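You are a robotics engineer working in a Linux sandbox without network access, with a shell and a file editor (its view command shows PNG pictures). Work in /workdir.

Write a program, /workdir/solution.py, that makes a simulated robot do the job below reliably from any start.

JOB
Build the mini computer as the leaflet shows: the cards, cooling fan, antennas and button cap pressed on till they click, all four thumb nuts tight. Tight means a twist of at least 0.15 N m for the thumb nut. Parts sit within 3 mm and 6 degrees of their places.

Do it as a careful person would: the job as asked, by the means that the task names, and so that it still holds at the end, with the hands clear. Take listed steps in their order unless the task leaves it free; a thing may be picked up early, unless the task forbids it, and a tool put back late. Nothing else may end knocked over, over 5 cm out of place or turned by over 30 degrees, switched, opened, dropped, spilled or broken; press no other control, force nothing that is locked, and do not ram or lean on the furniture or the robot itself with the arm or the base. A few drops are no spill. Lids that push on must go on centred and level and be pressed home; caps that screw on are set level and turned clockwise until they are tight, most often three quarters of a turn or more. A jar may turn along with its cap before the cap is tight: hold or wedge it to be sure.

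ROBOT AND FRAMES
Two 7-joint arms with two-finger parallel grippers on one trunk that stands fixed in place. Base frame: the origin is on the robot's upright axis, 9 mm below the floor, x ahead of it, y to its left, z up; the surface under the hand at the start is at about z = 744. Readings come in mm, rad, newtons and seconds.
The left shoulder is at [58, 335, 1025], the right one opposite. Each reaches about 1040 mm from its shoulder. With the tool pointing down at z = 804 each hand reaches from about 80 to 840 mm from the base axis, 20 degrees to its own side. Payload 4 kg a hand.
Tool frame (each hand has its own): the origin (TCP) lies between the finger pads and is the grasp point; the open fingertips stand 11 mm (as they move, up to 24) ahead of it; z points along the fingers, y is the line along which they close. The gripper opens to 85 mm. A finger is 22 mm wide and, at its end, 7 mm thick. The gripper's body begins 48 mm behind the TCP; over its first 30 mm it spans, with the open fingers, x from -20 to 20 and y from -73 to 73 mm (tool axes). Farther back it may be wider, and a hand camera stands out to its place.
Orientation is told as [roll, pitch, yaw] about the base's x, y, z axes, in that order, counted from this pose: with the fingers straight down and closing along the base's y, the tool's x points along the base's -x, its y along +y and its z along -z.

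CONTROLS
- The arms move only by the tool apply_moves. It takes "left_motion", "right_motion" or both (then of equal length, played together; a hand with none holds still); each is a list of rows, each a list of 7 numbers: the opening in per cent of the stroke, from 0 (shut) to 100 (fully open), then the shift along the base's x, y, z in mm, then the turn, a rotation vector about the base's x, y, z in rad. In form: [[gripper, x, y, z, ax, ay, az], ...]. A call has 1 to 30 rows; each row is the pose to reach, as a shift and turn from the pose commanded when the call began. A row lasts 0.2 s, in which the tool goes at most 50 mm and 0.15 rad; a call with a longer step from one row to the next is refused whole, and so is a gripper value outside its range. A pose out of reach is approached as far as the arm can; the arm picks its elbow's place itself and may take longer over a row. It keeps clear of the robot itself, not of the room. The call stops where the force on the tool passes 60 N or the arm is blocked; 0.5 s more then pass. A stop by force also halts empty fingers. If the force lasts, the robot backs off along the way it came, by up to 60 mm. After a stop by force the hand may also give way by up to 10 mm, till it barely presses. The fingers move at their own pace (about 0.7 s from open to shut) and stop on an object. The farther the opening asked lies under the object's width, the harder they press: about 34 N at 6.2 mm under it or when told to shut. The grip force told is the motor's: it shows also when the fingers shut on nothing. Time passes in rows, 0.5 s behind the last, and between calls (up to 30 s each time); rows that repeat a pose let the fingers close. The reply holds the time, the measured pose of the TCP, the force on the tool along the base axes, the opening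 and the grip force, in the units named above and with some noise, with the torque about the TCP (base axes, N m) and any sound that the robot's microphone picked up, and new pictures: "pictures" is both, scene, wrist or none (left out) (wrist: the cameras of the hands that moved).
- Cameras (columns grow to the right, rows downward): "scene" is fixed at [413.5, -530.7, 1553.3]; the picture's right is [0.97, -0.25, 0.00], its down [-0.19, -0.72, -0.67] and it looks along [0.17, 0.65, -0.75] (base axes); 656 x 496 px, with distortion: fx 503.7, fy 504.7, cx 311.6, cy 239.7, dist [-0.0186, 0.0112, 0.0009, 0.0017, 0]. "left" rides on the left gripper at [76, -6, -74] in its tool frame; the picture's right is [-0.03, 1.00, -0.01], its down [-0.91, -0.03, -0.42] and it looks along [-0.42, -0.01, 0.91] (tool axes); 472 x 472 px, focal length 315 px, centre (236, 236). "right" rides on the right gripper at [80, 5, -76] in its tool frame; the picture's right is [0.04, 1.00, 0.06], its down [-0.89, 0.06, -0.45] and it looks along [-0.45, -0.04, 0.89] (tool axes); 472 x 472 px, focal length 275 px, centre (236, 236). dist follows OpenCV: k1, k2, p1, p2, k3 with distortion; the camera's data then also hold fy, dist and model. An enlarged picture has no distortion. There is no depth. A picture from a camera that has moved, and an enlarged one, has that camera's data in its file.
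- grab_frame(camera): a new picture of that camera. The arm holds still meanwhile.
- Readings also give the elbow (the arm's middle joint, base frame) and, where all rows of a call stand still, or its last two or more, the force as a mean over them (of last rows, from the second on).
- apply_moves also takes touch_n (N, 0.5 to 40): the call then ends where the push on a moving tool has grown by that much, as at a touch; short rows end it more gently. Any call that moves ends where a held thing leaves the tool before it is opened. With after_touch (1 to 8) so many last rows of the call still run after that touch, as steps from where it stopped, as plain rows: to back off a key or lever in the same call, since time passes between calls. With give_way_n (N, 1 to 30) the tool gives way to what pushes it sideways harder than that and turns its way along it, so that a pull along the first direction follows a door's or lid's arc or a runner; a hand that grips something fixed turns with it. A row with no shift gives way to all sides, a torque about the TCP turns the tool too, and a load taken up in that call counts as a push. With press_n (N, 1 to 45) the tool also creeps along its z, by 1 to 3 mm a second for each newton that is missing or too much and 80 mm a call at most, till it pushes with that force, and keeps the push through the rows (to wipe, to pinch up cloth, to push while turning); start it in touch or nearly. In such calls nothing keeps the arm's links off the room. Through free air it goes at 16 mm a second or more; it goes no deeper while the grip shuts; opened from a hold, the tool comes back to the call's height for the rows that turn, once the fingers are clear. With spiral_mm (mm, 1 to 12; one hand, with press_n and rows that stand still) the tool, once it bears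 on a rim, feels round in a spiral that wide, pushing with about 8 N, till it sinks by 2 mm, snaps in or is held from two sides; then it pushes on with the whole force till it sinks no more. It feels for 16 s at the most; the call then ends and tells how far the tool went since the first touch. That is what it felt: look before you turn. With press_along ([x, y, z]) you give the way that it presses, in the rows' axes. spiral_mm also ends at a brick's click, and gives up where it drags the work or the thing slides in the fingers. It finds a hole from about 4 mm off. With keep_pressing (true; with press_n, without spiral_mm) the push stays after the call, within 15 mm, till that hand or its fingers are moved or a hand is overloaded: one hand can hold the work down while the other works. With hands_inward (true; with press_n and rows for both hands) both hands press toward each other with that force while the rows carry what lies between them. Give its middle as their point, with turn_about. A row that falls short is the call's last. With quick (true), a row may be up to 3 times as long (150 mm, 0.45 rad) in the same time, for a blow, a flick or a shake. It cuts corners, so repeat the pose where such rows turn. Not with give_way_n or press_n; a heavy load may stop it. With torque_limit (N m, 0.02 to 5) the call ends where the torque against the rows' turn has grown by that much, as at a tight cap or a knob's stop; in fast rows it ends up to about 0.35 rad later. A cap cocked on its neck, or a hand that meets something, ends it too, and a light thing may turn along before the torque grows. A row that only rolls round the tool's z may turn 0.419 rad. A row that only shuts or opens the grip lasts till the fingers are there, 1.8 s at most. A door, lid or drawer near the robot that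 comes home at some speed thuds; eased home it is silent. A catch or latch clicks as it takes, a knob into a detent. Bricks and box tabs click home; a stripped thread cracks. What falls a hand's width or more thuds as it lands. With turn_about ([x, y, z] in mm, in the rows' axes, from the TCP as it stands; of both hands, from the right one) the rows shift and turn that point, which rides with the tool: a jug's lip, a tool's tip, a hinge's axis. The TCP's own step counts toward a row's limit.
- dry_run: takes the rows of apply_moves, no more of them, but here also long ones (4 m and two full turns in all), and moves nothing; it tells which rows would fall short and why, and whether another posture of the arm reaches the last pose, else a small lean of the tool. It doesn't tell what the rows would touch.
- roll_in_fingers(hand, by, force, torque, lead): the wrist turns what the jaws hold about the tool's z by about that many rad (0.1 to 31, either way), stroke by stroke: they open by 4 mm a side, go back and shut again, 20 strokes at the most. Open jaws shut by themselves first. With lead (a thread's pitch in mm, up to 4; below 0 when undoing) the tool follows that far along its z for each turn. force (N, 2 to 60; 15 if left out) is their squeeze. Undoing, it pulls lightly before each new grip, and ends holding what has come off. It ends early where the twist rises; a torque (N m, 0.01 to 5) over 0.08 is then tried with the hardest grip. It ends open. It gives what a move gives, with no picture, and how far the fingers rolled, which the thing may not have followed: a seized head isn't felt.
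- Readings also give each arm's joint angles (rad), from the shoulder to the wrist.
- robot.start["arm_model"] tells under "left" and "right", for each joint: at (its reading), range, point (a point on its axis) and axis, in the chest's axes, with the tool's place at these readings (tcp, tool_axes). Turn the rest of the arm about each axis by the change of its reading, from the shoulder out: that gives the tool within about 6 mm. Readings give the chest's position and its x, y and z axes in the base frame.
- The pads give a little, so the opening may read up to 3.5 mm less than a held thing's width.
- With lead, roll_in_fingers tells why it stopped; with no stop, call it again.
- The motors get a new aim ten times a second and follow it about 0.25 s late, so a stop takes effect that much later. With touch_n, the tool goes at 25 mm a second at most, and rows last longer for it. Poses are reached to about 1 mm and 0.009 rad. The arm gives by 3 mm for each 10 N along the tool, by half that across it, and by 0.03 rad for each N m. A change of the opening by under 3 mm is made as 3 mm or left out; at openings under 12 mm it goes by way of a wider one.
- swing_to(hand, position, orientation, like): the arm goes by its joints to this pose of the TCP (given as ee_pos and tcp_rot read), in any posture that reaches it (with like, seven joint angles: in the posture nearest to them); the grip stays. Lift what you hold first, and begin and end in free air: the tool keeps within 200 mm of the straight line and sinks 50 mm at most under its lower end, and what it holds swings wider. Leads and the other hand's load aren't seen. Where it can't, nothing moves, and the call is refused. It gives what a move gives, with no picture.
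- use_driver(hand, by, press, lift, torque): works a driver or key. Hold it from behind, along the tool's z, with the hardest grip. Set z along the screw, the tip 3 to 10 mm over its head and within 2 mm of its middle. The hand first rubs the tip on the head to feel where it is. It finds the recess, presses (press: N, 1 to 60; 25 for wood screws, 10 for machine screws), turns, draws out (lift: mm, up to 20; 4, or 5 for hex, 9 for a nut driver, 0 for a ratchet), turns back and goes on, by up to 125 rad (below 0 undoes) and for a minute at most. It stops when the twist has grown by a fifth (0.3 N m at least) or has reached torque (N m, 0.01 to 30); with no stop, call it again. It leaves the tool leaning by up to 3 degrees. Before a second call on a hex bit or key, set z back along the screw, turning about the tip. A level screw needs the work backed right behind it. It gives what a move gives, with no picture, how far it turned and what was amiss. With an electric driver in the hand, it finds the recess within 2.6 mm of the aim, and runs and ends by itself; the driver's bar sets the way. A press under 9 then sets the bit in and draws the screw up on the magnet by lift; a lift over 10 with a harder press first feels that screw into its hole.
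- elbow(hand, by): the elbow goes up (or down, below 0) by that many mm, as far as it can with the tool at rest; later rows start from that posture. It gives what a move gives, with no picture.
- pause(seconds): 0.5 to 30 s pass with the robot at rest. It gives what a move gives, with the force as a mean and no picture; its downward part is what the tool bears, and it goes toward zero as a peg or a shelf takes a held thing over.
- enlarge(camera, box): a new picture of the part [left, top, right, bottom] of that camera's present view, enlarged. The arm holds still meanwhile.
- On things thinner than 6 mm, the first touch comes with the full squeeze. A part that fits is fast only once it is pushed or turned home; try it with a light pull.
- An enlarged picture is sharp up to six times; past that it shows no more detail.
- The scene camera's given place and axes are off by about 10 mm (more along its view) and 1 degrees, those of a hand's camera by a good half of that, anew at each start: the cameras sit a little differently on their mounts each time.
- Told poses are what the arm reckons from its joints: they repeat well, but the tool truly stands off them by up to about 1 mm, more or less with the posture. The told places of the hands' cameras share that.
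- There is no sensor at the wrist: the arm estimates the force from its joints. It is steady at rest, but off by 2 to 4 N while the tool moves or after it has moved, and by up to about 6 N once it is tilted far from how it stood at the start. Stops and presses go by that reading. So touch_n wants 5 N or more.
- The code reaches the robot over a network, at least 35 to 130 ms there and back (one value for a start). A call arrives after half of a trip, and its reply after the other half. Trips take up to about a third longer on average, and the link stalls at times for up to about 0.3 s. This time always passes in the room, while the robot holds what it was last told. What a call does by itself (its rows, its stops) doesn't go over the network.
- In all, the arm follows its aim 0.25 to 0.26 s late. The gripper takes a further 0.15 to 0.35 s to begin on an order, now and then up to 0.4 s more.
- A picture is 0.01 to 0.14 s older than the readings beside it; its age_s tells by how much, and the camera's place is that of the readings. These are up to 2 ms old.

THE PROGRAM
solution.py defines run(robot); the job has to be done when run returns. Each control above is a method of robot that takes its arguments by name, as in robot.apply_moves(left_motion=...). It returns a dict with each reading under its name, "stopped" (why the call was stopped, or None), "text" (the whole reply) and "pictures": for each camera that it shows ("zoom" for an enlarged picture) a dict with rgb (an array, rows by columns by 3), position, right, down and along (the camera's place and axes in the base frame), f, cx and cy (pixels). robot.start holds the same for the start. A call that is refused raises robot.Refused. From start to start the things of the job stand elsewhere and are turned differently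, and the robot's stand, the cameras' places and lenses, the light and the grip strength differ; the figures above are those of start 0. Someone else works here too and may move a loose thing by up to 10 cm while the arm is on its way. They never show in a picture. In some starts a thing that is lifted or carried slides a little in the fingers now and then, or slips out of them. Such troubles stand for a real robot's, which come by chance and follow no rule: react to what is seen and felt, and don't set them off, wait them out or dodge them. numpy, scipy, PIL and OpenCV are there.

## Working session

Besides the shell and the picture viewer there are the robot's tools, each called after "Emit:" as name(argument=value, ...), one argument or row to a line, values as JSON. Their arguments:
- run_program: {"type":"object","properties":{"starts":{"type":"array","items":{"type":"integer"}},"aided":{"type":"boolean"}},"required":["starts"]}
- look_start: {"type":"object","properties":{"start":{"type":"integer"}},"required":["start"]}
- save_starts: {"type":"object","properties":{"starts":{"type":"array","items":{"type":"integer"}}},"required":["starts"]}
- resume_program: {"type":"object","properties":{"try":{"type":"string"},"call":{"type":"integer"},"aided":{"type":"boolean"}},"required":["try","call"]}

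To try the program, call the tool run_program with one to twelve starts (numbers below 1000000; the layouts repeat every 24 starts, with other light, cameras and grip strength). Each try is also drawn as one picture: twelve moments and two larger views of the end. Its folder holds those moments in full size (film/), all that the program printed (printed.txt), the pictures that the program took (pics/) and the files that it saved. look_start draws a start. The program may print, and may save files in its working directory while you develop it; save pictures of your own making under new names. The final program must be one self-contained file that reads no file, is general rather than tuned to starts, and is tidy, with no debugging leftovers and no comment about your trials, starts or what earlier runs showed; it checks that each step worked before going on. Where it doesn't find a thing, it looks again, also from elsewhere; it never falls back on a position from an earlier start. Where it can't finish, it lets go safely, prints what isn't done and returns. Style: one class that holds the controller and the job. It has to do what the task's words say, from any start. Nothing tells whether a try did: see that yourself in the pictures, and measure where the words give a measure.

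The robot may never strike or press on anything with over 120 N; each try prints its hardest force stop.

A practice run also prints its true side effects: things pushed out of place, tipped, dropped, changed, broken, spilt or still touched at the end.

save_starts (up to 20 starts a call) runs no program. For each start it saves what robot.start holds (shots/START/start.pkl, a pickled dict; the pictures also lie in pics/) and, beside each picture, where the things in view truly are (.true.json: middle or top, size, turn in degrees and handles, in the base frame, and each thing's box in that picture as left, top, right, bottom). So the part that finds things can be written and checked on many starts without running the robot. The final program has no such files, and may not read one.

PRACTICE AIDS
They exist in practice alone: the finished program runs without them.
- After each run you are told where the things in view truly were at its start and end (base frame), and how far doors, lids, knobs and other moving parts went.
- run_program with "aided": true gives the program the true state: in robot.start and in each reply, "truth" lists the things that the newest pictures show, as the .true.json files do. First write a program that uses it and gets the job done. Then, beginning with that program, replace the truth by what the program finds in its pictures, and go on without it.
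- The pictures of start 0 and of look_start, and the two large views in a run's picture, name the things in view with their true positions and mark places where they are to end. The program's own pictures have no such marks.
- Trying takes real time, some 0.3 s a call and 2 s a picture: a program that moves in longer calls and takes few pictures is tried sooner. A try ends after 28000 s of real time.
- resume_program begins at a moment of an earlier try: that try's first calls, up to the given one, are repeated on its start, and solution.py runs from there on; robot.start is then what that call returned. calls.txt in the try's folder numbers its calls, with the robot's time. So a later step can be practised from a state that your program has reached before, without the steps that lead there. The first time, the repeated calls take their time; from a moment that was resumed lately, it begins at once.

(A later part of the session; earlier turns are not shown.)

```bash
cd /workdir; cat src/a_head.py src/e_control.py
```

```text
"""Builds the mini computer of the leaflet with two arms.

Each part has a small solid model.  The hand cameras are calibrated on the base
plate, the parts are found by fitting their models' outlines to the pictures, and
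every part is measured again in the fingers, over its seat, before it goes in.
Lengths are in mm, angles in rad; poses are 4 x 4 matrices in the base frame.
"""
from itertools import islice, product
from types import SimpleNamespace as Record

import cv2
import numpy as np
from scipy.spatial.distance import cdist
from scipy.spatial.transform import Rotation

# ---------------------------------------------------------------- geometry

X, Y, Z = np.eye(3)
PI = np.pi
FINGERS_DOWN = np.diag([-1.0, 1.0, -1.0])
SIGNS = [(1, 1), (-1, 1), (-1, -1), (1, -1)]
inv, norm = np.linalg.inv, np.linalg.norm


def turn(vector):
    return Rotation.from_rotvec(vector).as_matrix()


def turn_of(matrix):
    return Rotation.from_matrix(matrix[:3, :3]).as_rotvec()


def turn_between(a, b):
    """The shortest rotation vector that takes one direction to another."""
    axis = np.cross(a, b)
    return unit(axis if norm(axis) > 1e-9 else np.cross(a, Y)) * np.arctan2(norm(axis), a @ b)


def frame(position=(0, 0, 0), axes=np.eye(3)):
    pose = np.eye(4)
    pose[:3, :3], pose[:3, 3] = axes, position
    return pose


def at(pose, points):
    return np.asarray(points) @ pose[:3, :3].T + pose[:3, 3]


def moved(pose, shift=(0, 0, 0), twist=(0, 0, 0), about=None):
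    """The pose turned about a point (its own origin if none is given), then shifted."""
    about = pose[:3, 3] if about is None else about
    axes = turn(twist)
    return frame(about - axes @ about + shift, axes) @ pose


def unit(vectors):
    return vectors / (norm(vectors, axis=-1, keepdims=True) + 1e-12)


def dot(a, b):
    return (a * b).sum(-1)


def wrap(angle, period=2 * PI):
    return (angle + period / 2) % period - period / 2


def heading(vector):
    return np.arctan2(vector[1], vector[0])


def steps(half, step):
    count = int(half / step + 1e-6)
    return step * np.arange(-count, count + 1)


# ---------------------------------------------------------------- the controller and the job

class ComputerBuilder:
    """Holds the robot, what is known of the table, and the steps of the leaflet.

    A step that goes wrong raises RuntimeError; the job then tidies up and tries that step again."""

    def __init__(self, robot):
        self.robot = robot
        self.reading = robot.start
        self.arm = {hand: arm_model(robot.start, hand) for hand in HANDS}
        self.shoulder, self.mount, self.focal = {}, {}, {}
        for hand in HANDS:
            picture = robot.start["pictures"][hand]
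            self.shoulder[hand] = self.arm[hand].points[1]
            self.mount[hand] = inv(self.tool(hand)) @ self.told_place(picture)
            self.focal[hand] = picture["f"]
        self.side = robot.start["pictures"]["left"]["rgb"].shape[0]
        self.correction = {hand: np.eye(4) for hand in HANDS}  # from the told camera frame to the true one
        self.opening = {hand: WIDE_OPEN for hand in HANDS}
        self.held = {hand: None for hand in HANDS}  # each hand's grasp: the part, its pose in the hand, its width
        self.helping = None  # the hand that stays by the work while the other one moves
        self.things = []  # all that stands in the room, without what the hands hold
        self.rest = {"left": tool_pose((400, 330, 1040), PI), "right": tool_pose((350, -560, 1040), PI - 0.5)}
        self.table = None
        self.table_z, self.scale = 736.0, 0.97
        self.lost = []  # parts that aren't where they were last seen
        self.clicks = 0
        self.pushing = {hand: False for hand in HANDS}

    # ------------------------------------------------------------ moving

    def call(self, control, **arguments):
        try:
            reply = getattr(self.robot, control)(**arguments)
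        except self.robot.Refused as refusal:
            raise RuntimeError(f"{control} was refused: {refusal}") from refusal
        if "left_ee_pos" in reply:
            self.reading = reply
        sounds = " ".join(line for line in reply["text"].split("\n") if line.startswith("heard"))
        self.clicks += "snap" in sounds
        if "pop" in sounds:  # a push fit has come apart: those within the hands' reach have to be checked again
            for part in self.things:
                if part.fixed and part.seat.fixing == "click" and middle(part)[2] > self.topmost_plate().pose[2, 3]:
                    part.fixed = False
        self.trace(control, arguments, reply)  #DEV
        return reply

    def tool(self, hand):
        axes = Rotation.from_euler("xyz", self.reading[hand + "_tcp_rot"]).as_matrix()
        return frame(self.reading[hand + "_ee_pos"], axes @ FINGERS_DOWN)

    def width(self, hand):
        return self.reading[hand + "_grip_width"]

    def way(self, hand, goals, pace):
        """Poses that lead from the tool through the goals, turning the way round that the wrist allows."""
        here, poses = self.tool(hand), []
        yaw, lean = yaw_and_lean(here)
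        about = posture(self.shoulder[hand], here).azimuth + PI - HANDS[hand] * self.reading[hand + "_joint angles"][6]
        yaw = about + wrap(yaw - about)
        for goal in goals:
            goal_yaw, goal_lean = yaw_and_lean(goal)
            stand = posture(self.shoulder[hand], goal)
            about = yaw if norm(goal - here) < 60 and abs(wrap(goal_yaw - yaw)) < 0.3 else stand.azimuth + PI - stand.roll
            goal_yaw = about + wrap(goal_yaw - about)
            count = int(np.ceil(max(norm(goal[:3, 3] - here[:3, 3]) / pace, 0.5,
                                    np.hypot(goal_yaw - yaw, 1.3 * norm(goal_lean - lean)) / min(0.13, pace / 200))))
            for t in np.arange(1, count + 1) / count:
                pose = tool_pose(here[:3, 3] + t * (goal - here)[:3, 3], yaw + t * (goal_yaw - yaw),
                                 lean + t * (goal_lean - lean))
                poses.append(pulled_in(self.shoulder[hand], pose, STRETCH + 3))
            here, yaw, lean = goal, goal_yaw, goal_lean
        return poses

    def follow(self, hand, poses, **options):
        """Runs through the poses.  Returns why the robot stopped early, or None."""
        if self.pushing[hand] and "press_n" not in options:  # the arm still aims far under the surface
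            self.press(hand, 3, give_way_n=1.5)
        origin = self.tool(hand)
        for first in range(0, len(poses), 24):
            rows = [[float(np.clip(self.opening[hand] / WIDE_OPEN * 100, 0, 100)),
                     *(pose - origin)[:3, 3].tolist(), *turn_of(pose @ inv(origin)).tolist()]
                    for pose in poses[first:first + 24]]
            stopped = self.call("apply_moves", **{hand + "_motion": rows}, **options)["stopped"]
            if stopped:
                return stopped
            origin = poses[first + len(rows) - 1]
        return None

    def press(self, hand, force, **options):
        self.follow(hand, [self.tool(hand)] * 7, press_n=force, press_along=[0, 0, -1], **options)
        self.pushing[hand] = min(force, norm(self.reading[hand + "_force"])) > 4

    def move(self, hand, *goals, pace=45.0):
        stopped = self.follow(hand, self.way(hand, [goal for goal in goals for _ in range(2)] + [goals[-1]] * 2, pace))
        if stopped:
            raise RuntimeError(stopped)

    def feel(self, hand, goal, pace=2.0, along=-Z):
        """Goes to a pose on the line that leads to it along a direction; tells whether the tool met something."""
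        length = (goal - self.tool(hand))[:3, 3] @ along
        line = [moved(goal, -rest * along) for rest in np.linspace(length, 0, 2 + int(abs(length) / pace))]
        return bool(self.follow(hand, self.way(hand, line[:1], 8)[:-1] + line, touch_n=7))

    def grip(self, hand, opening):
        if abs(opening - self.opening[hand]) > 0.5:
            self.opening[hand] = opening
            self.follow(hand, [self.tool(hand)] * 2)

    def carried(self, hand, tool):
        """What the hand holds, as it lies when the tool is at that pose."""
        return posed(self.held[hand].part, tool @ self.held[hand].in_hand)

    def balls(self, hand):
        load = part_balls(self.carried(hand, np.eye(4))) if self.held[hand] else np.empty((0, 4))
        return np.r_[hand_balls(self.width(hand)), load]

    def arm_balls(self, hand, tool, balls):
        """Balls that ride on the tool, and more that fill the forearm, in the base frame."""
        arm = posture(self.shoulder[hand], tool)
        return np.r_[placed_balls(tool, balls), np.linspace((*arm.wrist, 50), (*arm.elbow, 50), 6)]

    def room(self, hand, tool, balls, without=None):
        """The gap between balls that ride on the tool and the table, the things on it and the other hand."""
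        balls, other, things = placed_balls(tool, balls), OTHER[hand], self.beside(without)
        gap = (balls[:, 2] - balls[:, 3]).min() - self.table_z
        if self.helping == other:
            gap = min(gap, gap_between(balls, self.arm_balls(other, self.tool(other), self.balls(other))))
        else:
            things.append(thing("parked hand", frame(self.rest[other][:3, 3]), 1.0))
        return min(gap, clearance(balls, things))

    def reaches(self, hand, tool, swing=1.1):
        arm = posture(self.shoulder[hand], tool)
        return (330 < arm.stretch < STRETCH + 0.1 and 0.25 < arm.bend < 1.96 and abs(arm.roll) < 2.4 and arm.swing < swing
                and norm((arm.wrist - self.shoulder[hand])[:2]) > 190)

    def park(self, hand):
        if norm((self.tool(hand) - self.rest[hand])[:3, 3]) > 30:
            self.glide(hand, self.rest[hand])

    def travel(self, hand, goal):
        """Goes to a pose, once the other hand is out of the way."""
        if self.helping != OTHER[hand]:
            self.park(OTHER[hand])
        self.glide(hand, goal)

    def arm_can(self, hand, poses):
        """Whether the arm follows the poses within its limits, with its wrist bent and its elbow off the walls."""
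        arm = self.arm[hand]
        angles, elbows = rehearse(arm, np.array(self.reading[hand + "_joint angles"]), poses)
        margins = np.c_[(arm.limits - 0.03 - abs(angles))[:, 3:], angles[:, 5] - 0.1, 2.4 - abs(angles[:, 4]),
                        [(clearance(np.array([(*elbow, 90)]), self.all("walls"))) / 300 for elbow in elbows]]
        return (margins > np.minimum(margins[0], 0) - 0.01).all()

    def route(self, hand, goal):
        """The corners of the lowest way to a pose that is clear, or None."""
        here, shoulder, balls = self.tool(hand), self.shoulder[hand], self.balls(hand)
        ends = [(pose[:2, 3], self.room(hand, pose, balls) - 1) for pose in (here, goal)]
        best = (-np.inf, None)
        for height, by_hub in ((0, 0), (130, 0), (190, 0), (270, 0), (190, 1), (300, 1)):
            up, over = (pulled_in(shoulder, moved(pose, max(0, self.table_z + height - pose[2, 3]) * Z))
                        for pose in (here, goal))
            goals = [up, *[tool_pose((520, 170 * HANDS[hand], self.table_z + height), PI)] * by_hub, over, goal]
            goals = [pose for pose, last in zip(goals, [here, *goals]) if norm(pose - last) > 0.01] or [goal]
            poses = self.way(hand, goals, 16)
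            gaps = np.array([self.room(hand, pose, balls) for pose in poses])
            wanted = np.array([min(25, *(gap + norm(pose[:2, 3] - end) / 4 for end, gap in ends)) for pose in poses])
            if (gaps >= np.minimum(wanted, 3)).all() and min(gaps - wanted) > best[0] + 1 and self.arm_can(hand, poses):
                best = (min(gaps - wanted), goals)
            if best[0] >= 0:
                break
        if best[0] < -8: self.log("tight way", best[0])  #DEV
        return best[1]

    def glide(self, hand, goal):
        route = self.route(hand, goal)
        if not route:
            self.call("elbow", hand=hand, by=150)
            route = self.route(hand, goal)
        if not route:
            raise RuntimeError("there is no clear way for the hand")
        self.move(hand, *route, pace=24 if self.held[hand] else 45)
        if norm(self.reading[hand + "_elbow"] - posture(self.shoulder[hand], self.tool(hand)).elbow) > 90:
            self.call("elbow", hand=hand, by=150)
        if norm((self.tool(hand) - goal)[:3, 3]) > 4 or norm(turn_of(self.tool(hand) @ inv(goal))) > 0.04:
            self.log("short of goal", (self.tool(hand) - goal)[:3, 3], turn_of(self.tool(hand) @ inv(goal)))  #DEV
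            self.move(hand, goal)

    # ------------------------------------------------------------ taking pictures

    @staticmethod
    def told_place(picture):
        axes = np.column_stack([picture["right"], picture["down"], picture["along"]])
        return frame(picture["position"], Rotation.from_matrix(axes).as_matrix())

    def picture(self, hand, point=None, half=0.0):
        """A picture from a hand's camera; with a point, enlarged to show `half` mm on each side of it."""
        box = None
        if point is not None:
            local = at(inv(self.tool(hand) @ self.mount[hand] @ self.correction[hand]), point)
            span = int(max(self.side / 12, half * self.focal[hand] / max(local[2], 1)))
            if span < 0.48 * self.side:
                centre = np.clip(self.side / 2 + self.focal[hand] * local[:2] / local[2], span, self.side - span)
                box = [int(c) + s for s in (-span, span) for c in centre]
        picture = (self.call("enlarge", camera=hand, box=box)["pictures"]["zoom"] if box
                   else self.call("grab_frame", camera=hand)["pictures"][hand])
        told, tool = self.told_place(picture), self.tool(hand)
        view = Record(hand=hand, rgb=np.ascontiguousarray(picture["rgb"], np.uint8), f=picture["f"],
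                      centre=np.array([picture["cx"], picture["cy"]]), told=told, pose=told @ self.correction[hand],
                      tool=tool, blockers=[fingers(tool, self.width(hand))], cache={})
        if self.held[hand] and point is None:
            view.blockers.append(self.carried(hand, tool))
        if self.helping == OTHER[hand]:
            view.blockers.append(fingers(self.tool(self.helping), self.width(self.helping)))
        self.keep(view)  #DEV
        return view

    def imagined(self, hand, tool):
        """The picture's geometry if the tool were at that pose."""
        return Record(rgb=np.empty((self.side, self.side, 0)), f=self.focal[hand], centre=np.full(2, self.side / 2),
                      pose=tool @ self.mount[hand] @ self.correction[hand], blockers=[fingers(tool, self.width(hand))])

    def aimed(self, hand, point, eye, yaw):
        """The tool pose at which the camera looks at a point from the eye, or from as near to it as the arm gets."""
        camera, shoulder = self.mount[hand] @ self.correction[hand], self.shoulder[hand]
        upright = tool_pose(eye, heading(point - shoulder) + PI + yaw)
        sight = upright[:3, :3] @ camera[:3, :3] @ unit(np.array([0, -0.15, 1]))
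        for _ in range(12):
            tool = moved(upright, twist=turn_between(sight, point - eye))
            tool[:3, 3] = eye - tool[:3, :3] @ camera[:3, 3]
            tool = pulled_in(shoulder, tool, 690)
            eye = at(tool, camera[:3, 3])
        return tool
```

```bash
cd /workdir; cat src/g_handle.py; cat src/y_dev.py src/z_run.py dev/m_dev.py dev/slips.sh dev/m_slips.py
```

```text
    # ------------------------------------------------------------ planning holds

    def effort(self, hand, tool, opening, part, approach=30):
        """How awkward it is to have the open fingers round the part at that pose; infinite if it can't be done."""
        shoulder = self.shoulder[hand]
        if not self.reaches(hand, tool) or posture(shoulder, moved(tool, approach * Z)).stretch > STRETCH:
            return np.inf
        balls = hand_balls(opening)
        if self.room(hand, tool, balls, part) < -0.3 or tool[2, 2] > -0.9 and self.room(hand, moved(tool, 150 * Z), balls) < 5:
            return np.inf
        gap, arm = self.room(hand, moved(tool, -6 * way_in(tool)), balls, part), posture(shoulder, tool)
        return 0.03 * max(0, 7 - gap) ** 2 + 0.01 * arm.roll ** 4 + 0.3 * arm.swing ** 2 + (arm.stretch / 800) ** 12

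    def effort_at(self, goal, grasp, entry=0):
        tool = moved(goal @ inv(grasp.in_hand), 1.5 * Z)
        return self.effort(grasp.hand, tool, grasp.width + RELEASE, grasp.part, max(30, entry + 14))

    def grasps(self, part, ways):
        """Those of the ways to hold a part that a hand can get at, the easiest first."""
        found = []
        for way, hand in product(ways, HANDS):
            cost = way.cost + self.effort(hand, way.tool, way.width + SLACK, part)
            cost += 2 * sum(abs(way.tool[:3, 1] @ closing) > 0.85 for closing in part.balked)
            if cost < np.inf and clearance(placed_balls(way.tool, hand_balls(way.width + 6)), [part]) > 0.3:
                found.append(Record(part=part, hand=hand, in_hand=inv(way.tool) @ part.pose, width=way.width,
                                    tries=way.tries, cost=cost))
        return sorted(found, key=cost_of)

    def plan(self, part, goals, entry=0):
        """The easiest grasp that carries a part to one of the goals, or None."""
        best = Record(cost=np.inf)
        for tilt in (0, 0.15, 0.3, 0.45, 0.6):
            if 3 * tilt ** 2 > best.cost:
                break
            for grasp, goal in product(self.grasps(part, holds(part, {tilt, -tilt})), goals):
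                if grasp.cost < best.cost - 0.1:
                    cost = grasp.cost + self.effort_at(goal, grasp, entry)
                    best = min(best, Record(**{**vars(grasp), "cost": cost, "goal": goal}), key=cost_of)
        return best if best.cost < np.inf else None

    def clearing(self, part):
        """The roomiest place on the table within easy reach of both hands."""
        places = [np.array([520 + x, y, self.table_z]) for x, y in product(steps(140, 20), steps(240, 20))]
        return max((place for place in places if self.on_table(place, 70)), key=lambda place:
                   clearance(np.array([(*place, 0)]), self.beside(part), 150) - norm(place[:2] - (520, 0)) / 7)

    def free_spots(self, part, axes, near, gap):
        """Poses in which a part could rest on the bare table with a gap round it, place by place from a point on."""
        resting = posed(part, frame(axes=axes))
        resting.pose[:3, 3] = -np.r_[middle(resting)[:2], part_balls(resting)[:, 2].min()]
        balls, others = part_balls(resting), self.beside(part)
        for shift in sorted(product(steps(300, 20), repeat=2), key=norm):
            place = np.r_[near[:2] + shift, self.table_z]
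            if self.on_table(place, 40) and clearance(np.array([(*place, 0)]), others) > gap:
                frames = [frame(place, turn(angle * Z)) for angle in sorted(wrap(turns(24)), key=abs)]
                yield [there @ resting.pose for there in frames if self.on_table(at(there, balls[:, :3]), 15)
                       and clearance(placed_balls(there, balls), others, gap) >= gap]

    def lies_awkwardly(self, part, pose):
        """Whether a part would lie on its side so that no hand can lean in over its top to stand it up."""
        tool = tool_pose(pose[:3, 3] + 30 * Z, heading(pose[:3, 2]) + PI, 0.6 * np.cross(Z, pose[:3, 2]))
        return abs(pose[2, 2]) < 0.5 and all(self.effort(hand, tool, 30, part) == np.inf for hand in HANDS)

    def resting_place(self, grasps, near):
        """The best grasp and pose for setting a part on the table, or None."""
        for option in sorted((option for grasp in grasps for option in attitudes(grasp)), key=cost_of)[:30]:
            grasp, best = option.grasp, Record(cost=np.inf)
            for poses in islice(filter(None, self.free_spots(grasp.part, option.axes, near, 22)), 0, 100, 12):
                for pose in poses:
                    cost = self.effort_at(moved(pose, Z), grasp) + 9 * self.lies_awkwardly(grasp.part, pose)
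                    if cost < best.cost and (not self.holder() or self.route(grasp.hand, moved(pose @ inv(grasp.in_hand), 25 * Z))):
                        best = Record(grasp=grasp, pose=pose, cost=cost)
                if best.cost < 9:
                    break
            if best.cost < np.inf:
                return best
        return None

    def meeting(self, grasp, step, near):
        """Where, and by which grasp, the other hand can take a pinched card over; None if it can't."""
        giving, taker = inv(grasp.in_hand), OTHER[grasp.hand]
        for way in holds(posed(grasp.part, np.eye(4)), (0, 0.3, -0.3) if step.kind in CARDS else ()):
            hands = [(grasp.hand, giving, hand_balls(grasp.width)), (taker, way.tool, hand_balls(way.width + SLACK))]
            gaps = [gap_between(*(placed_balls(tool, balls[balls[:, 2] < z]) for _, tool, balls in hands)) for z in (30, -45)]
            taking = Record(part=grasp.part, hand=taker, in_hand=inv(way.tool), width=way.width, tries=way.tries, cost=0)
            if gaps[0] < 5 or gaps[1] < 18 or not self.suits(taking, step):
                continue
            down, across = unit(giving[:3, 2] + way.tool[:3, 2]), unit(giving[:3, 2] - way.tool[:3, 2])
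            for (share, height), yaw in product(((1, 70), (0.4, 150), (0, 150)), (0, 0.5, -0.5)):
                side, place = turn(yaw * Z) @ Y * HANDS[taker], share * near + (1 - share) * np.array([500, 0, near[2]])
                taking.pose = frame(place + height * Z, np.c_[-Z, side, np.cross(-Z, side)] @ [down, across, np.cross(down, across)])
                if all(self.reaches(hand, taking.pose @ tool @ frame(-back * Z), 1.4)
                       and self.room(hand, taking.pose @ tool, balls, grasp.part) > 25
                       for (hand, tool, balls), back in product(hands, (0, 70))):
                    taking.gaps = gaps  #DEV
                    return taking
        return None

    # ------------------------------------------------------------ handling parts

    def rise(self, hand, by, pace=12):
        """Lifts the hand by the steepest way that leads out from round a thing."""
        tool = self.tool(hand)
        self.move(hand, pulled_in(self.shoulder[hand], moved(tool, -max(by, 0) * way_in(tool))), pace=pace)

    def close_ups(self, hand, part, tool):
        """Two pictures of a part, from either side of the way by which the tool comes to it."""
        views, balls = [], np.r_[hand_balls(0), hand_balls(WIDE_OPEN)]
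        for side in (50, -50):
            pose = pulled_in(self.shoulder[hand], tool @ frame((-15, side, -60)))
            for _ in range(12):
                if self.room(hand, pose, balls) < 12:
                    options = [moved(pose, 12 * Z + shift * pose[:3, 1]) for shift in (0, -side / 4)]
                    pose = max((pulled_in(self.shoulder[hand], option) for option in options),
                               key=lambda option: round(self.room(hand, option, balls) / 4))
            self.travel(hand, pose)
            views.append(self.picture(hand, middle(part), radius(part) + 25))
        return views

    def reach_round(self, grasp):
        """Measures where a part is and lowers the open fingers round it."""
        part, hand = grasp.part, grasp.hand
        seen = measure(self.close_ups(hand, part, part.pose @ inv(grasp.in_hand)), part, self.beside(part))
        self.log("look", part.kind, middle(seen) - middle(part), slant(seen) * 57.3, seen.score, seen.quality, *measure.info)  #DEV
        if merit(seen) < 0.15:
            self.lose(part)
            raise RuntimeError(f"the {part.kind} isn't where it was")
        part.pose = seen.pose
        tool = part.pose @ inv(grasp.in_hand)
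        along, part.balked = way_in(tool), (*part.balked, tool[:3, 1])
        self.grip(hand, grasp.width + SLACK)
        self.travel(hand, pulled_in(self.shoulder[hand], moved(tool, (min((corners(part) - tool[:3, 3]) @ along) - 36) * along)))
        if not self.feel(hand, moved(tool, -6 * along), 5, along):
            self.feel(hand, tool, 2, along)
        if (tool - self.tool(hand))[:3, 3] @ along > 2:
            raise RuntimeError(f"the fingers met something beside the {part.kind}")

    def take(self, grasp):
        """Picks a part up, or takes it out of the other hand."""
        part, hand = grasp.part, grasp.hand
        self.reach_round(grasp)
        self.grip(hand, 0)
        self.log("gripped", self.width(hand), grasp.width, self.reading[hand + "_finger_force"], (self.tool(hand) @ grasp.in_hand - part.pose)[:3, 3])  #DEV
        if not is_width(self.width(hand), grasp.width):
            self.grip(hand, max(self.width(hand), grasp.width) + SLACK)
            raise RuntimeError(f"the fingers missed the {part.kind}")
        grasp.in_hand = frame((inv(self.tool(hand)) @ part.pose - grasp.in_hand)[:3, 3] * (1, 0, 1)) @ grasp.in_hand
        self.held[hand], self.things, part.balked = grasp, self.beside(part), ()
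        if self.held[OTHER[hand]]:
            self.release(OTHER[hand])
        on_work = clearance(part_balls(part), [other for other in self.things if other.seat]) < 3
        self.rise(hand, 75 if on_work else 25, 7)
        self.check_hold(hand)

    def check_hold(self, hand):
        """Measures how the part lies in the fingers, in which it may have slid down or swivelled."""
        grasp, part = self.held[hand], self.carried(hand, self.tool(hand))
        view = self.picture(hand, middle(part), radius(part) + 18)
        if not is_width(self.width(hand), grasp.width):
            raise RuntimeError(f"the {part.kind} has slipped out")
        if part.kind == "base plate":
            return
        down, closing = way_in(view.tool), view.tool[:3, 1]
        axes = np.array([down, np.cross(closing, down), closing])
        seen = fit([view], part, (.1, 1.5, .5, .01, .01, .02) if part.kind in PLATES else (1, 0, .5, 0, 0, 0), 2, axes=axes)
        slid = search([view], part, 12, 1.5, 0.3, axes=axes * [[1], [0.2], [1]])
        slid = fit([view], slid, (2, .1, .5, .02, .02, .05), 2, axes=axes)
        self.log("hold", part.kind, *[x for s in (seen, slid) for x in (axes @ (middle(s) - middle(part)), (axes @ turn_of(s.pose @ inv(part.pose)) * 57.3)[2], s.quality)], "w", self.width(hand))  #DEV
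        if slid.quality > max(seen.quality + 0.2, 0.5):
            seen = slid
            self.log("SLID", apart(slid, part))  #DEV
        if seen.quality > 0.45:
            grasp.in_hand = inv(view.tool) @ seen.pose

    def release(self, hand):
        """Opens the fingers until they press on nothing.  Returns what they held."""
        grasp = self.held[hand]
        opening = max(grasp.width, self.width(hand) - 1) + RELEASE
        for wider in (0, 5, 10):
            self.grip(hand, opening + wider)
            if self.reading[hand + "_finger_force"] < 1.5:
                break
        self.held[hand] = None
        return grasp.part

    def let_go(self, hand, pose):
        """Lets go of a part that now rests at the pose, and lifts the fingers clear of it."""
        part = self.release(hand)
        part.pose = righted(posed(part, pose))
        self.things.append(part)
        self.rise(hand, max(top(part) + 40, self.table_z + 125) - self.tool(hand)[2, 3], 20)

    def set_down(self, hand, goal):
        """Rests what the hand holds on the table."""
        self.travel(hand, moved(goal @ inv(self.held[hand].in_hand), 25 * Z))
        self.check_hold(hand)
        self.feel(hand, moved(goal @ inv(self.held[hand].in_hand), -1 * Z), 3)
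        self.let_go(hand, goal)

    def put_aside(self, hand):
        place = self.resting_place([self.held[hand]], self.clearing(None))
        if not place:
            raise RuntimeError(f"there is no place to set the {self.held[hand].part.kind} down")
        self.log("aside", place.pose[:3, 3], place.pose[:3, 2], *yaw_and_lean(place.pose @ inv(place.grasp.in_hand)))  #DEV
        self.set_down(hand, place.pose)

    def hand_over(self, taking):
        giver = OTHER[taking.hand]
        self.log("hand over", taking.pose[:3, 3], taking.gaps)  #DEV
        self.travel(giver, taking.pose @ inv(self.held[giver].in_hand))
        self.check_hold(giver)
        self.helping, taking.part.pose = giver, self.carried(giver, self.tool(giver)).pose
        self.take(taking)
        self.dismiss_helper()
    def trace(self, control, arguments, reply):  #DEV
        self.calls = getattr(self, "calls", 0) + 1  #DEV
        self.truth = reply.get("truth")  #DEV
        extra = [l for l in reply["text"].split("\n") if not l.startswith(("t:", "left_", "right_", "chest", "taken", "left joints", "right joints")) and "times; it" not in l]  #DEV
        hand = "left" if "left_motion" in arguments or arguments.get("hand") == "left" or arguments.get("camera") == "left" else "right"  #DEV
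        if control == "pause": hand = getattr(self, "last_hand", hand)  #DEV
        self.last_hand = hand  #DEV
        r = self.reading  #DEV
        with open("trace.txt", "a") as f:  #DEV
            print(self.calls, control, hand, {k: (len(v) if "motion" in k else v) for k, v in arguments.items()}, "t", r["t"], r[hand + "_ee_pos"], r[hand + "_tcp_rot"], "F", r[hand + "_force"], "T", r[hand + "_torque"], "w", r[hand + "_grip_width"], r[hand + "_finger_force"], "q", r[hand + "_joint angles"], r[hand + "_elbow"], extra or "", file=f)  #DEV
        if extra and control != "elbow": self.log(control, " | ".join(extra).replace("the force on the tool changed by as much as was asked", "TOUCH").replace("; the commanded pose now lies on the row's line, as far along as the tool got", ""))  #DEV
    def log(self, *words):  #DEV
        with open("log.txt", "a") as f, np.printoptions(precision=2, suppress=True, linewidth=200):  #DEV
            print(f"[{getattr(self, 'calls', 0)} v{getattr(self, 'nview', 0) - 1}]", *(round(float(w), 2) if isinstance(w, (float, np.floating)) else str(w).replace("np.float64", "").replace("array", "") for w in words), file=f)  #DEV
    def keep(self, view):  #DEV
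        import pickle  #DEV
        view.number = getattr(self, "nview", 0); self.nview = view.number + 1  #DEV
        with open("views.pkl", "ab") as f:  #DEV
            pickle.dump({**vars(view), "cache": {}, "rgb": cv2.imencode(".png", view.rgb)[1], "call": self.calls, "truth": getattr(self, "truth", None), "held": [(t.part.kind, t.in_hand, t.part.scale) for t in [self.held[view.hand]] if t], "width": self.width(view.hand), "things": [(t.kind, t.pose, t.scale) for t in self.things]}, f)  #DEV
    def snapshot(self, name):  #DEV
        import pickle  #DEV
        d = {k: v for k, v in vars(self).items() if k not in ("robot", "reading")}  #DEV
        for t in [*self.things, self.table]: vars(t).pop("edge", None)  #DEV
        pickle.dump(d, open(f"state_{self.calls:04d}.pkl", "wb")); self.log("=====", name)  #DEV
    def restore(self, text):  #DEV
        import pickle, base64, zlib  #DEV
        vars(self).update(pickle.loads(zlib.decompress(base64.b64decode(text)))); self.nview = 0  #DEV


def run(robot):
    ComputerBuilder(robot).build()

def devmode(b,pos):
    C=ComputerBuilder;mode=[m for p,m in MODES if norm(np.array(pos)-p)<2 or len(MODES)==1]
    if not mode: return
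    early,mid,late,flags=mode[0];rng=np.random.default_rng(int(pos[0]*10)+SEED);count={};skip=[]
    ch,mv,ca,ti,ls,ins,td=C.check_hold,C.move,C.call,C.tighten,C.look_at_seat,C.insist,C.to_do
    def drop(hand,todo):
        g=b.held[hand];todo.remove(g.part.kind);count['last']=b.done;b.log('DROP',g.part.kind,b.tool(hand)[:3,3])
        b.opening[hand]=g.width+14;t=b.tool(hand);d=rng.normal(0,1,3)*(1,1,0)
        b.follow(hand,[pulled_in(b.shoulder[hand],moved(t,i*(3*unit(d)+2*Z))) for i in range(1,9)]);b.grip(hand,0)
    def due(hand,todo):
        g=b.held[hand];return g and g.tries and g.part.kind in todo and count.get('last')!=getattr(b,'done',None)
    def check(self,hand):
        g=b.held[hand];g.checks=getattr(g,'checks',0)+1;todo=early if g.checks==1 else late
        if due(hand,todo): drop(hand,todo)
        ch(b,hand)
    def move(self,hand,*goals,pace=45.):
        if due(hand,mid) and getattr(b.held[hand],'checks',0)==1:
            w=b.way(hand,goals,pace);b.follow(hand,w[:int(len(w)*rng.uniform(.2,.7))+1]);drop(hand,mid);raise RuntimeError('dropped')
        mv(b,hand,*goals,pace=pace)
    def call(self,control,**a):
        if control=='roll_in_fingers': return {**ca(b,control,**{**a,'by':1.0}),'stopped':'torque asked'}
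        return ca(b,control,**a)
    def look(self,part):
        if part.kind=='thumb nut': part.pose=moved(part.pose,6.6*Z)
        return ls(b,part)
    def insist(self,action,*a):
        try: return ins(b,action,*a)
        except RuntimeError:
            if not a or a[0].kind in (*PLATES,'heat sink'): raise
            b.log('GIVE UP',a[0].kind);print('GIVE UP',a[0].kind);skip.append(a[0]);b.recover()
            if b.holder(): b.put_aside(b.holder())
    C.check_hold,C.move,C.insist=check,move,insist
    C.to_do=lambda self:[s for s in td(b) if not any(s is k for k in skip)]
    if 'full' not in flags: C.call,C.look_at_seat=call,look
#!/bin/bash
# slips.sh "{start:'early,mid,late[,full]'}" [seed]
cd /workdir; python3 - "$1" ${2:-0} > /tmp/modes.py <<'P'
import sys,pickle
K=dict(m='memory stick',s='storage card',n='network card',p='processor',h='heat sink',f='cooling fan',r='spacer',u='thumb nut',a='antenna',c='button cap',b='main board',t='top plate')
def mode(v):
    v=(v.split(',')+['']*4)[:4];return [[K[c] for c in w] for w in v[:3]]+[v[3]]
print('\nSEED=',sys.argv[2],'\nMODES=',[(list(map(float,pickle.load(open(f'shots/{s}/start.pkl','rb'))['left_ee_pos'])),mode(v)) for s,v in eval(sys.argv[1]).items()])
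P
cat /tmp/modes.py dev/m_dev.py dev/m_slips.py > /tmp/main.py; dev/build.sh /tmp/main.py
def run(robot):
    b=ComputerBuilder(robot);devmode(b,robot.start['left_ee_pos']);b.build()
```

```bash
cd /workdir; cat src/h_job.py
```

```text
    # ------------------------------------------------------------ the steps of the leaflet

    def built(self, *kinds):
        """The part of the computer so far that is of the first of these kinds."""
        return next(part for kind in kinds for part in self.all(kind) if part.seat)

    def seats(self, step, on=None):
        on = on or self.built(step.on)
        poses = likenesses(on.kind, on.pose) if step is LEAFLET[0] else [on.pose]
        return [seat for pose in poses
                for seat in likenesses(step.kind, pose @ frame(step.place * self.scale, turn(step.yaw * Z)))]

    def suits(self, grasp, step):
        return grasp.tries > 0 and any(self.effort_at(seat, grasp, step.entry) < np.inf for seat in self.seats(step))

    def best_seat(self, hand, step):
        grasp, seats, now = self.held[hand], self.seats(step), self.carried(hand, self.tool(hand)).pose
        costs = [self.effort_at(seat, grasp, step.entry - 8) + 0.05 * norm(turn_of(seat @ inv(now))) for seat in seats]
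        if min(costs) == np.inf:
            raise RuntimeError(f"the {step.kind} lies badly in the fingers")
        return seats[np.argmin(costs)]

    def topmost_plate(self):
        return self.built(*reversed(PLATES))

    def lookout(self, hand, seat, mark):
        """A pose near the seat from which the camera sees the mark and the topmost plate, past what the hand holds."""
        grasp, balls, plate = self.held[hand], self.balls(hand), self.topmost_plate()
        over = moved(seat @ inv(grasp.in_hand), (self.table_z + 100 - seat[2, 3]) * Z)
        points, best = corners(posed(grasp.part, seat)), (np.inf, pulled_in(self.shoulder[hand], moved(over, 80 * Z)))
        ring = [turn(angle * Z) @ X * (20 + radius(grasp.part)) * far for angle in turns(8) for far in (1, 1.5)]
        for up, aside in product((0, 70), [0 * X, *ring]):
            tool = pulled_in(self.shoulder[hand], moved(over, up * Z + aside))
            if self.reaches(hand, tool):
                view, things = self.imagined(hand, tool), [*self.things, self.carried(hand, tool)]
                cost = sum(weight * doubt(view, seen, [other for other in things if other.pose is not seen.pose], points)
                           for weight, seen in ((1, mark), (0.3, plate))) * (1 + norm(up * Z + aside) / 300)
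                if cost < best[0] and self.room(hand, tool, balls) > 10:
                    best = (cost, tool)
        self.log("lookout", best[0], (best[1] - over)[:3, 3])  #DEV
        return best[1]

    def locate_work(self, views, reach):
        """Measures where the computer stands, by its topmost plate; tells whether it is within that reach of its place."""
        plate = self.topmost_plate()
        for far, step, swing in ((0, 1.5, 0), (12, 3, 0.1), (130, 8, 0.7)):
            if far <= reach:
                found = search(views, plate, far, step, swing, self.beside(plate))
                others = [posed(o, found.pose @ inv(plate.pose) @ o.pose) if o.seat else o for o in self.beside(plate)]
                seen = fit(views, found, (3, 3, 0, 0, 0, .03), 2.5, others)
                self.log("work", plate.kind, (seen.pose - plate.pose)[:2, 3], turn_of(seen.pose @ inv(plate.pose))[2] * 57.3, seen.score, seen.quality, len(seen.edge.found))  #DEV
                if seen.quality > 0.65:
                    change = seen.pose @ inv(plate.pose)
                    for part in self.things:
                        part.pose = change @ part.pose if part.seat else part.pose
                    return True
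        return False

    def check_work(self, hand):
        """Makes sure where the computer stands, if enough of it is in the hand's view."""
        view, plate = self.picture(hand), self.topmost_plate()
        self.log("doubt", doubt(view, plate, self.beside(plate), corners(plate)))  #DEV
        if doubt(view, plate, self.beside(plate), corners(plate)) < 0.8 and not self.locate_work([view], 12):
            if self.helping or not self.locate_work(self.look_round(middle(plate)), 130):
                raise RuntimeError("the computer can't be made out")
            raise RuntimeError("the computer isn't where it was")

    def sight_seat(self, hand, step):
        """Measures the seat, and the hold, from close by."""
        on = self.built(step.on)
        kind = "posts" if step.on == "base plate" and step is not LEAFLET[0] else on.kind
        seat = self.best_seat(hand, step)
        self.travel(hand, self.lookout(hand, seat, thing(kind, on.pose, on.scale)))
        self.check_hold(hand)
        self.check_work(hand)
        if kind in ("posts", "heat sink"):
            view = self.picture(hand, seat[:3, 3] + step.entry * Z, radius(self.held[hand].part) + 15)
            others = [*self.beside(on), self.carried(hand, view.tool)]
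            seen = fit([view], thing(kind, on.pose, on.scale), (1, 1, 0, 0, 0, 0.01 * (step.kind in FOLDS)), 1.8, others)
            self.log("mark", kind, (seen.pose - on.pose)[:2, 3], turn_of(seen.pose @ inv(on.pose))[2] * 57.3, seen.quality, len(seen.edge.found))  #DEV
            if seen.quality > 0.5:
                on.pose = seen.pose
        return self.best_seat(hand, step)

    def press_till_click(self, hand, clicks):
        for force in (22, 35, 45, 45):
            if self.clicks == clicks:
                self.press(hand, force, give_way_n=2)
                self.log("press", force, self.tool(hand)[:3, 3], self.reading[hand + "_force"])  #DEV
        return self.clicks > clicks

    def feel_home(self, hand, tool, step):
        """Lowers the tool to the pose that seats the part, feeling round where it catches; tells whether it got there."""
        clicks, entry, last = self.clicks, step.entry * self.scale, not self.held[hand].tries
        if not self.feel(hand, moved(tool, (entry + 4) * Z), 3):
            self.feel(hand, moved(tool, -3 * Z), 2 + entry / 50)
        self.log("touch", (self.tool(hand) - tool)[:3, 3], self.reading[hand + "_force"])  #DEV
        for again in (False, True):
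            if self.clicks == clicks and (again or (self.tool(hand) - tool)[2, 3] > np.clip(entry - 3, 2, 3)):
                self.press(hand, 10, spiral_mm=4.5 if last else 2.5)
                self.log("spiral", (self.tool(hand) - tool)[:3, 3], self.reading[hand + "_force"])  #DEV
            is_in = (self.tool(hand) - tool)[2, 3] < max(entry - 10, np.clip(entry - 3, 2, 3.5)) or self.clicks > clicks
            if step.fixing != "click" or not (is_in or last):
                return is_in
            if self.press_till_click(hand, clicks):
                return True
        return False

    def insert(self, hand, step):
        """Puts the part in the hand on its seat and lets go of it there."""
        grasp, seat = self.held[hand], self.sight_seat(hand, step)
        part, tool = grasp.part, seat @ inv(grasp.in_hand)
        self.travel(hand, moved(tool, (step.entry * self.scale + 12) * Z))
        grasp.tries -= 1
        if not self.feel_home(hand, tool, step) or not is_width(self.width(hand), grasp.width):
            raise RuntimeError(f"the {part.kind} doesn't go into its seat")
        if step is LEAFLET[0]:  # the board settles which end of the base plate is which
            self.built(step.on).pose = seat @ frame(-step.place * self.scale)
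        part.seat, part.grasp, part.fixed = step, grasp, step.fixing == "click"
        self.let_go(hand, moved(seat, -step.short * self.scale * (step.fixing != "thread") * Z))

    def fingertips_on(self, hand, point, axes):
        """Sets the shut fingers on a point from above."""
        self.grip(hand, 0)
        tool = touching(point, axes)
        self.travel(hand, moved(tool, 14 * Z))
        if not self.feel(hand, moved(tool, -14 * Z)):
            raise RuntimeError("the fingertips found nothing to press on")
        self.log("fingertips", (self.tool(hand) - tool)[:3, 3], self.reading[hand + "_force"])  #DEV

    def look_at_seat(self, part):
        """How a part that has been put on its seat really lies.  If it isn't there at all, it counts as lost."""
        hand = part.grasp.hand
        views = self.close_ups(hand, part, part.pose @ inv(part.grasp.in_hand))
        if part.kind not in PLATES:
            self.check_work(hand)
        seen = measure(views, part, self.beside(part))
        seen.proud = (middle(seen) - middle(part))[2]
        self.log("seated", part.kind, middle(seen) - middle(part), slant(seen) * 57.3, seen.score, seen.quality, *measure.info)  #DEV
        if merit(seen) < 0.12 or norm((middle(seen) - middle(part))[:2]) > 6:
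            self.lose(part)
            raise RuntimeError(f"the {part.kind} isn't on its seat")
        return seen

    def nudge(self, part, reach):
        """With the fingertips, presses a part till it clicks, or rubs it about lightly so that it sinks off a rim."""
        hand, clicks = part.grasp.hand, self.clicks
        self.fingertips_on(hand, spot(part, crown(part.shape) * Z), (part.pose @ inv(part.grasp.in_hand))[:3, :3])
        if part.seat.fixing == "click":
            part.fixed = self.press_till_click(hand, clicks)
        else:
            here = moved(self.tool(hand), -1.2 * Z)
            self.follow(hand, [here, *(moved(here, turn(k * PI / 4 * Z) @ X * reach) for k in range(10)), here, here])
            self.log("rubbed", (self.tool(hand) - here)[:3, 3], self.reading[hand + "_force"])  #DEV
        self.rise(hand, 70, 20)

    def secure(self, part):
        """Makes sure that a part is down on its seat.  One that stays well above it is to be taken off again."""
        seen, clicking = self.look_at_seat(part), part.seat.fixing == "click"
        for reach in (1.8, 3.0) if part.seat.fixing else ():
            if seen.proud < 7 and not part.fixed and (clicking or seen.proud > 0.9):
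                self.nudge(part, reach)
                seen = self.look_at_seat(part)
        if seen.proud > 3 and not part.fixed:
            part.seat, part.pose = None, seen.pose
        if seen.proud > (0.8 if clicking else 3) and not part.fixed:
            raise RuntimeError(f"the {part.kind} doesn't go home")

    def bracings(self, nut):
        """Ways for one hand to turn a nut while the other holds the top plate down, each with the gap between them."""
        plate, shut = self.built("top plate"), hand_balls(0)
        sweep = np.array([(0, 0, -z, r) for z, r in ((0, 35), (50, 75), (95, 108), (150, 98), (210, 50), (260, 50))])
        grasps = {grasp.hand: grasp for grasp in reversed(self.grasps(nut, holds(nut, (0,))))}
        for grasp, point, tilt, side, yaw in product(grasps.values(), spot(plate, BRACING_POINTS), (0.45, 0.8),
                                                     (0, 0.7, 1.4), (-1.5, 0, 1.5)):
            hand = OTHER[grasp.hand]
            away = heading(self.shoulder[hand] - point) - HANDS[hand] * side
            tool = touching(point, tool_pose(point, away + yaw, turn(away * Z) @ Y * tilt)[:3, :3])
            if self.reaches(hand, moved(tool, 20 * Z), 1.3) and self.room(hand, moved(tool, 10 * Z), shut) > 8:
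                turning = self.arm_balls(grasp.hand, nut.pose @ inv(grasp.in_hand), sweep)
                yield Record(grasp=grasp, point=point, axes=tool[:3, :3],
                             gap=min(gap_between(self.arm_balls(hand, tool, shut), turning), 70) - 10 * tilt - 4 * side)

    def tighten(self, nut):
        """Turns a nut down its post until it is tight, while the other hand keeps the computer from turning along."""
        bracing = max(self.bracings(nut), key=lambda bracing: bracing.gap, default=None)
        if not bracing or bracing.gap < 0:
            raise RuntimeError("there is no room for both hands at the thumb nut")
        grasp, hand = bracing.grasp, bracing.grasp.hand
        self.log("brace", hand, bracing.gap, bracing.point, yaw_and_lean(frame(axes=bracing.axes)))  #DEV
        self.fingertips_on(OTHER[hand], bracing.point, bracing.axes)
        self.press(OTHER[hand], 14, keep_pressing=True)
        self.helping = OTHER[hand]
        self.reach_round(grasp)
        for _ in range(7):
            reply = self.call("roll_in_fingers", hand=hand, by=20.0, lead=1.0, torque=TIGHT)
            self.log("rolled", (self.tool(hand) @ grasp.in_hand - nut.pose)[:3, 3], self.reading[OTHER[hand] + "_force"])  #DEV
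            if reply["stopped"]:
                break
        self.opening[hand] = self.width(hand)
        self.rise(hand, 60)
        self.dismiss_helper()
        nut.grasp, nut.pose[2, 3] = grasp, self.seats(nut.seat)[0][2, 3] - nut.seat.short * self.scale
        seen = self.look_at_seat(nut)
        if seen.proud > 3:
            nut.pose = seen.pose
        if seen.proud > 3 or not any(word in (reply["stopped"] or "") for word in ("torque asked", "too hard")):
            raise RuntimeError("the thumb nut doesn't get tight")

    def dismiss_helper(self):
        """Takes the helping hand away from the work."""
        hand = self.helping
        self.helping = OTHER[hand]
        self.move(hand, self.tool(hand) @ frame(-40 * Z), pace=12)
        self.park(hand)
        self.helping = None

    def is_workable(self, base):
        """Whether a hand can stand upright over each post of the base plate, with room to turn there."""
        points = spot(base, [(*post, 160) for post in POSTS])
        sweep = np.array([(*point + up * Z, 112) for point in points for up in (20, 90)])
        return clearance(sweep, self.all("leaflet") + self.all("walls")) > 0 and all(
            any(self.reaches(hand, tool_pose(point, PI)) for hand in HANDS) for point in points)

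    def place_base(self):
        """The leaflet's first step: the base plate, drawn nearer if its posts are out of reach."""
        if any(p.seat for p in self.things): return  #DEV
        if self.holder():
            self.put_aside(self.holder())
        base = self.loose("base plate")[0]
        if not self.is_workable(base):
            goals = (pose for poses in self.free_spots(base, base.pose[:3, :3], base.pose[:3, 3], 12) for pose in poses
                     if self.is_workable(posed(base, moved(pose, 5 * X))))
            plan = next(filter(None, (self.plan(base, [goal]) for goal in goals)), None)
            if not plan:
                raise RuntimeError("there is no room for the base plate within reach")
            self.log("base move", (plan.goal - base.pose)[:3, 3], turn_of(plan.goal @ inv(base.pose)), plan.hand, plan.cost)  #DEV
            self.take(plan)
            self.set_down(plan.hand, plan.goal)
        base.seat = True
        if not self.locate_work(self.look_round(middle(base), count=2), 130):
            base.seat = None
            self.lose(base)
            raise RuntimeError("the base plate isn't where it was")

    def holder(self):
        return next((hand for hand in HANDS if self.held[hand]), None)

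    def choose(self, step):
        """The grasp that gets a part for the step to its seat, or else into the other hand, or else to lie better."""
        parts = self.loose(step.kind)
        plans = [plan for plan in (self.plan(part, self.seats(step), step.entry) for part in parts) if plan]
        if plans:
            return min(plans, key=cost_of)
        for part in sorted(parts, key=lambda part: len(part.balked)):
            grasps, near = self.grasps(part, [*holds(part, steps(1.2, 0.15)), *pinches(part)]), self.clearing(part)
            self.log("grasps", len(grasps))  #DEV
            for grasp in grasps:
                if self.meeting(grasp, step, near):
                    return grasp
            if place := self.resting_place(grasps, near):
                return place.grasp
        self.lose(parts[0])
        raise RuntimeError(f"neither hand can take the {step.kind}")

    def fetch(self, step):
        """Gets a part for the step into a hand, in a hold that suits its seat.  Returns that hand."""
        for _ in range(10):
            hand = self.holder()
            if not hand:
                grasp = self.choose(step)
                self.log("plan", grasp.hand, grasp.tries, grasp.cost, grasp.part.pose[:3, 3], *yaw_and_lean(grasp.part.pose @ inv(grasp.in_hand)), grasp.width)  #DEV
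                self.take(grasp)
            elif self.suits(self.held[hand], step):
                return hand
            elif taking := self.meeting(self.held[hand], step, self.clearing(None)):
                self.hand_over(taking)
            else:
                self.put_aside(hand)
        raise RuntimeError(f"no hand gets the {step.kind} to its seat")

    def carry_out(self, step):
        if not any(part.seat is step for part in self.things):
            self.insert(self.fetch(step), step)
        part = next(part for part in self.things if part.seat is step)
        if step.fixing == "thread":
            self.snapshot("tighten")  #DEV
            self.tighten(part)
        elif not part.fixed:
            self.secure(part)
        part.fixed = True

    def to_do(self):
        return [step for step in LEAFLET if not any(part.seat is step and part.fixed for part in self.things)]

    def recover(self):
        """Notes what has slipped out of the hands and brings them into free air."""
        for hand, grasp in self.held.items():
            if grasp and not is_width(self.width(hand), grasp.width):
                self.lose(self.carried(hand, self.tool(hand)))
                self.held[hand] = None
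        for hand in HANDS:
            by = max(self.table_z + 170 - self.tool(hand)[2, 3], 45 * bool(self.helping))
            if hand != self.helping and by > 10:
                self.rise(hand, by)
        if self.helping:
            self.dismiss_helper()

    def insist(self, action, *arguments):
        """Does something, and again after tidying up if it goes wrong."""
        for attempt in range(ATTEMPTS):
            try:
                if attempt:
                    self.recover()
                    self.snapshot("again")  #DEV
                return action(*arguments)
            except RuntimeError as trouble:
                self.log("TROUBLE", trouble)  #DEV
                print(f"Setback: {trouble}.")
        raise RuntimeError(f"{ATTEMPTS} attempts have failed")

    def build(self):
        try:
            self.insist(self.survey)
            self.snapshot("base")  #DEV
            self.insist(self.place_base)
            for _ in range(2 * len(LEAFLET)):
                for step in self.to_do()[:1]:
                    self.done = [s is step for s in LEAFLET].index(True); self.snapshot(step.kind)  #DEV
                    self.insist(self.carry_out, step)
        except RuntimeError as trouble:
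            print(f"Stopped: {trouble}.")
        undone = ", ".join(step.kind for step in self.to_do())
        print(f"Not done: {undone}." if undone else "The computer is built.")
        try:
            self.insist(self.withdraw)
        except RuntimeError:
            print("The hands stay where they are.")

    def withdraw(self):
        """Sets down what the hands still hold and takes them clear of the work."""
        self.recover()
        if self.holder():
            self.put_aside(self.holder())
        for hand in HANDS:
            self.park(hand)
```

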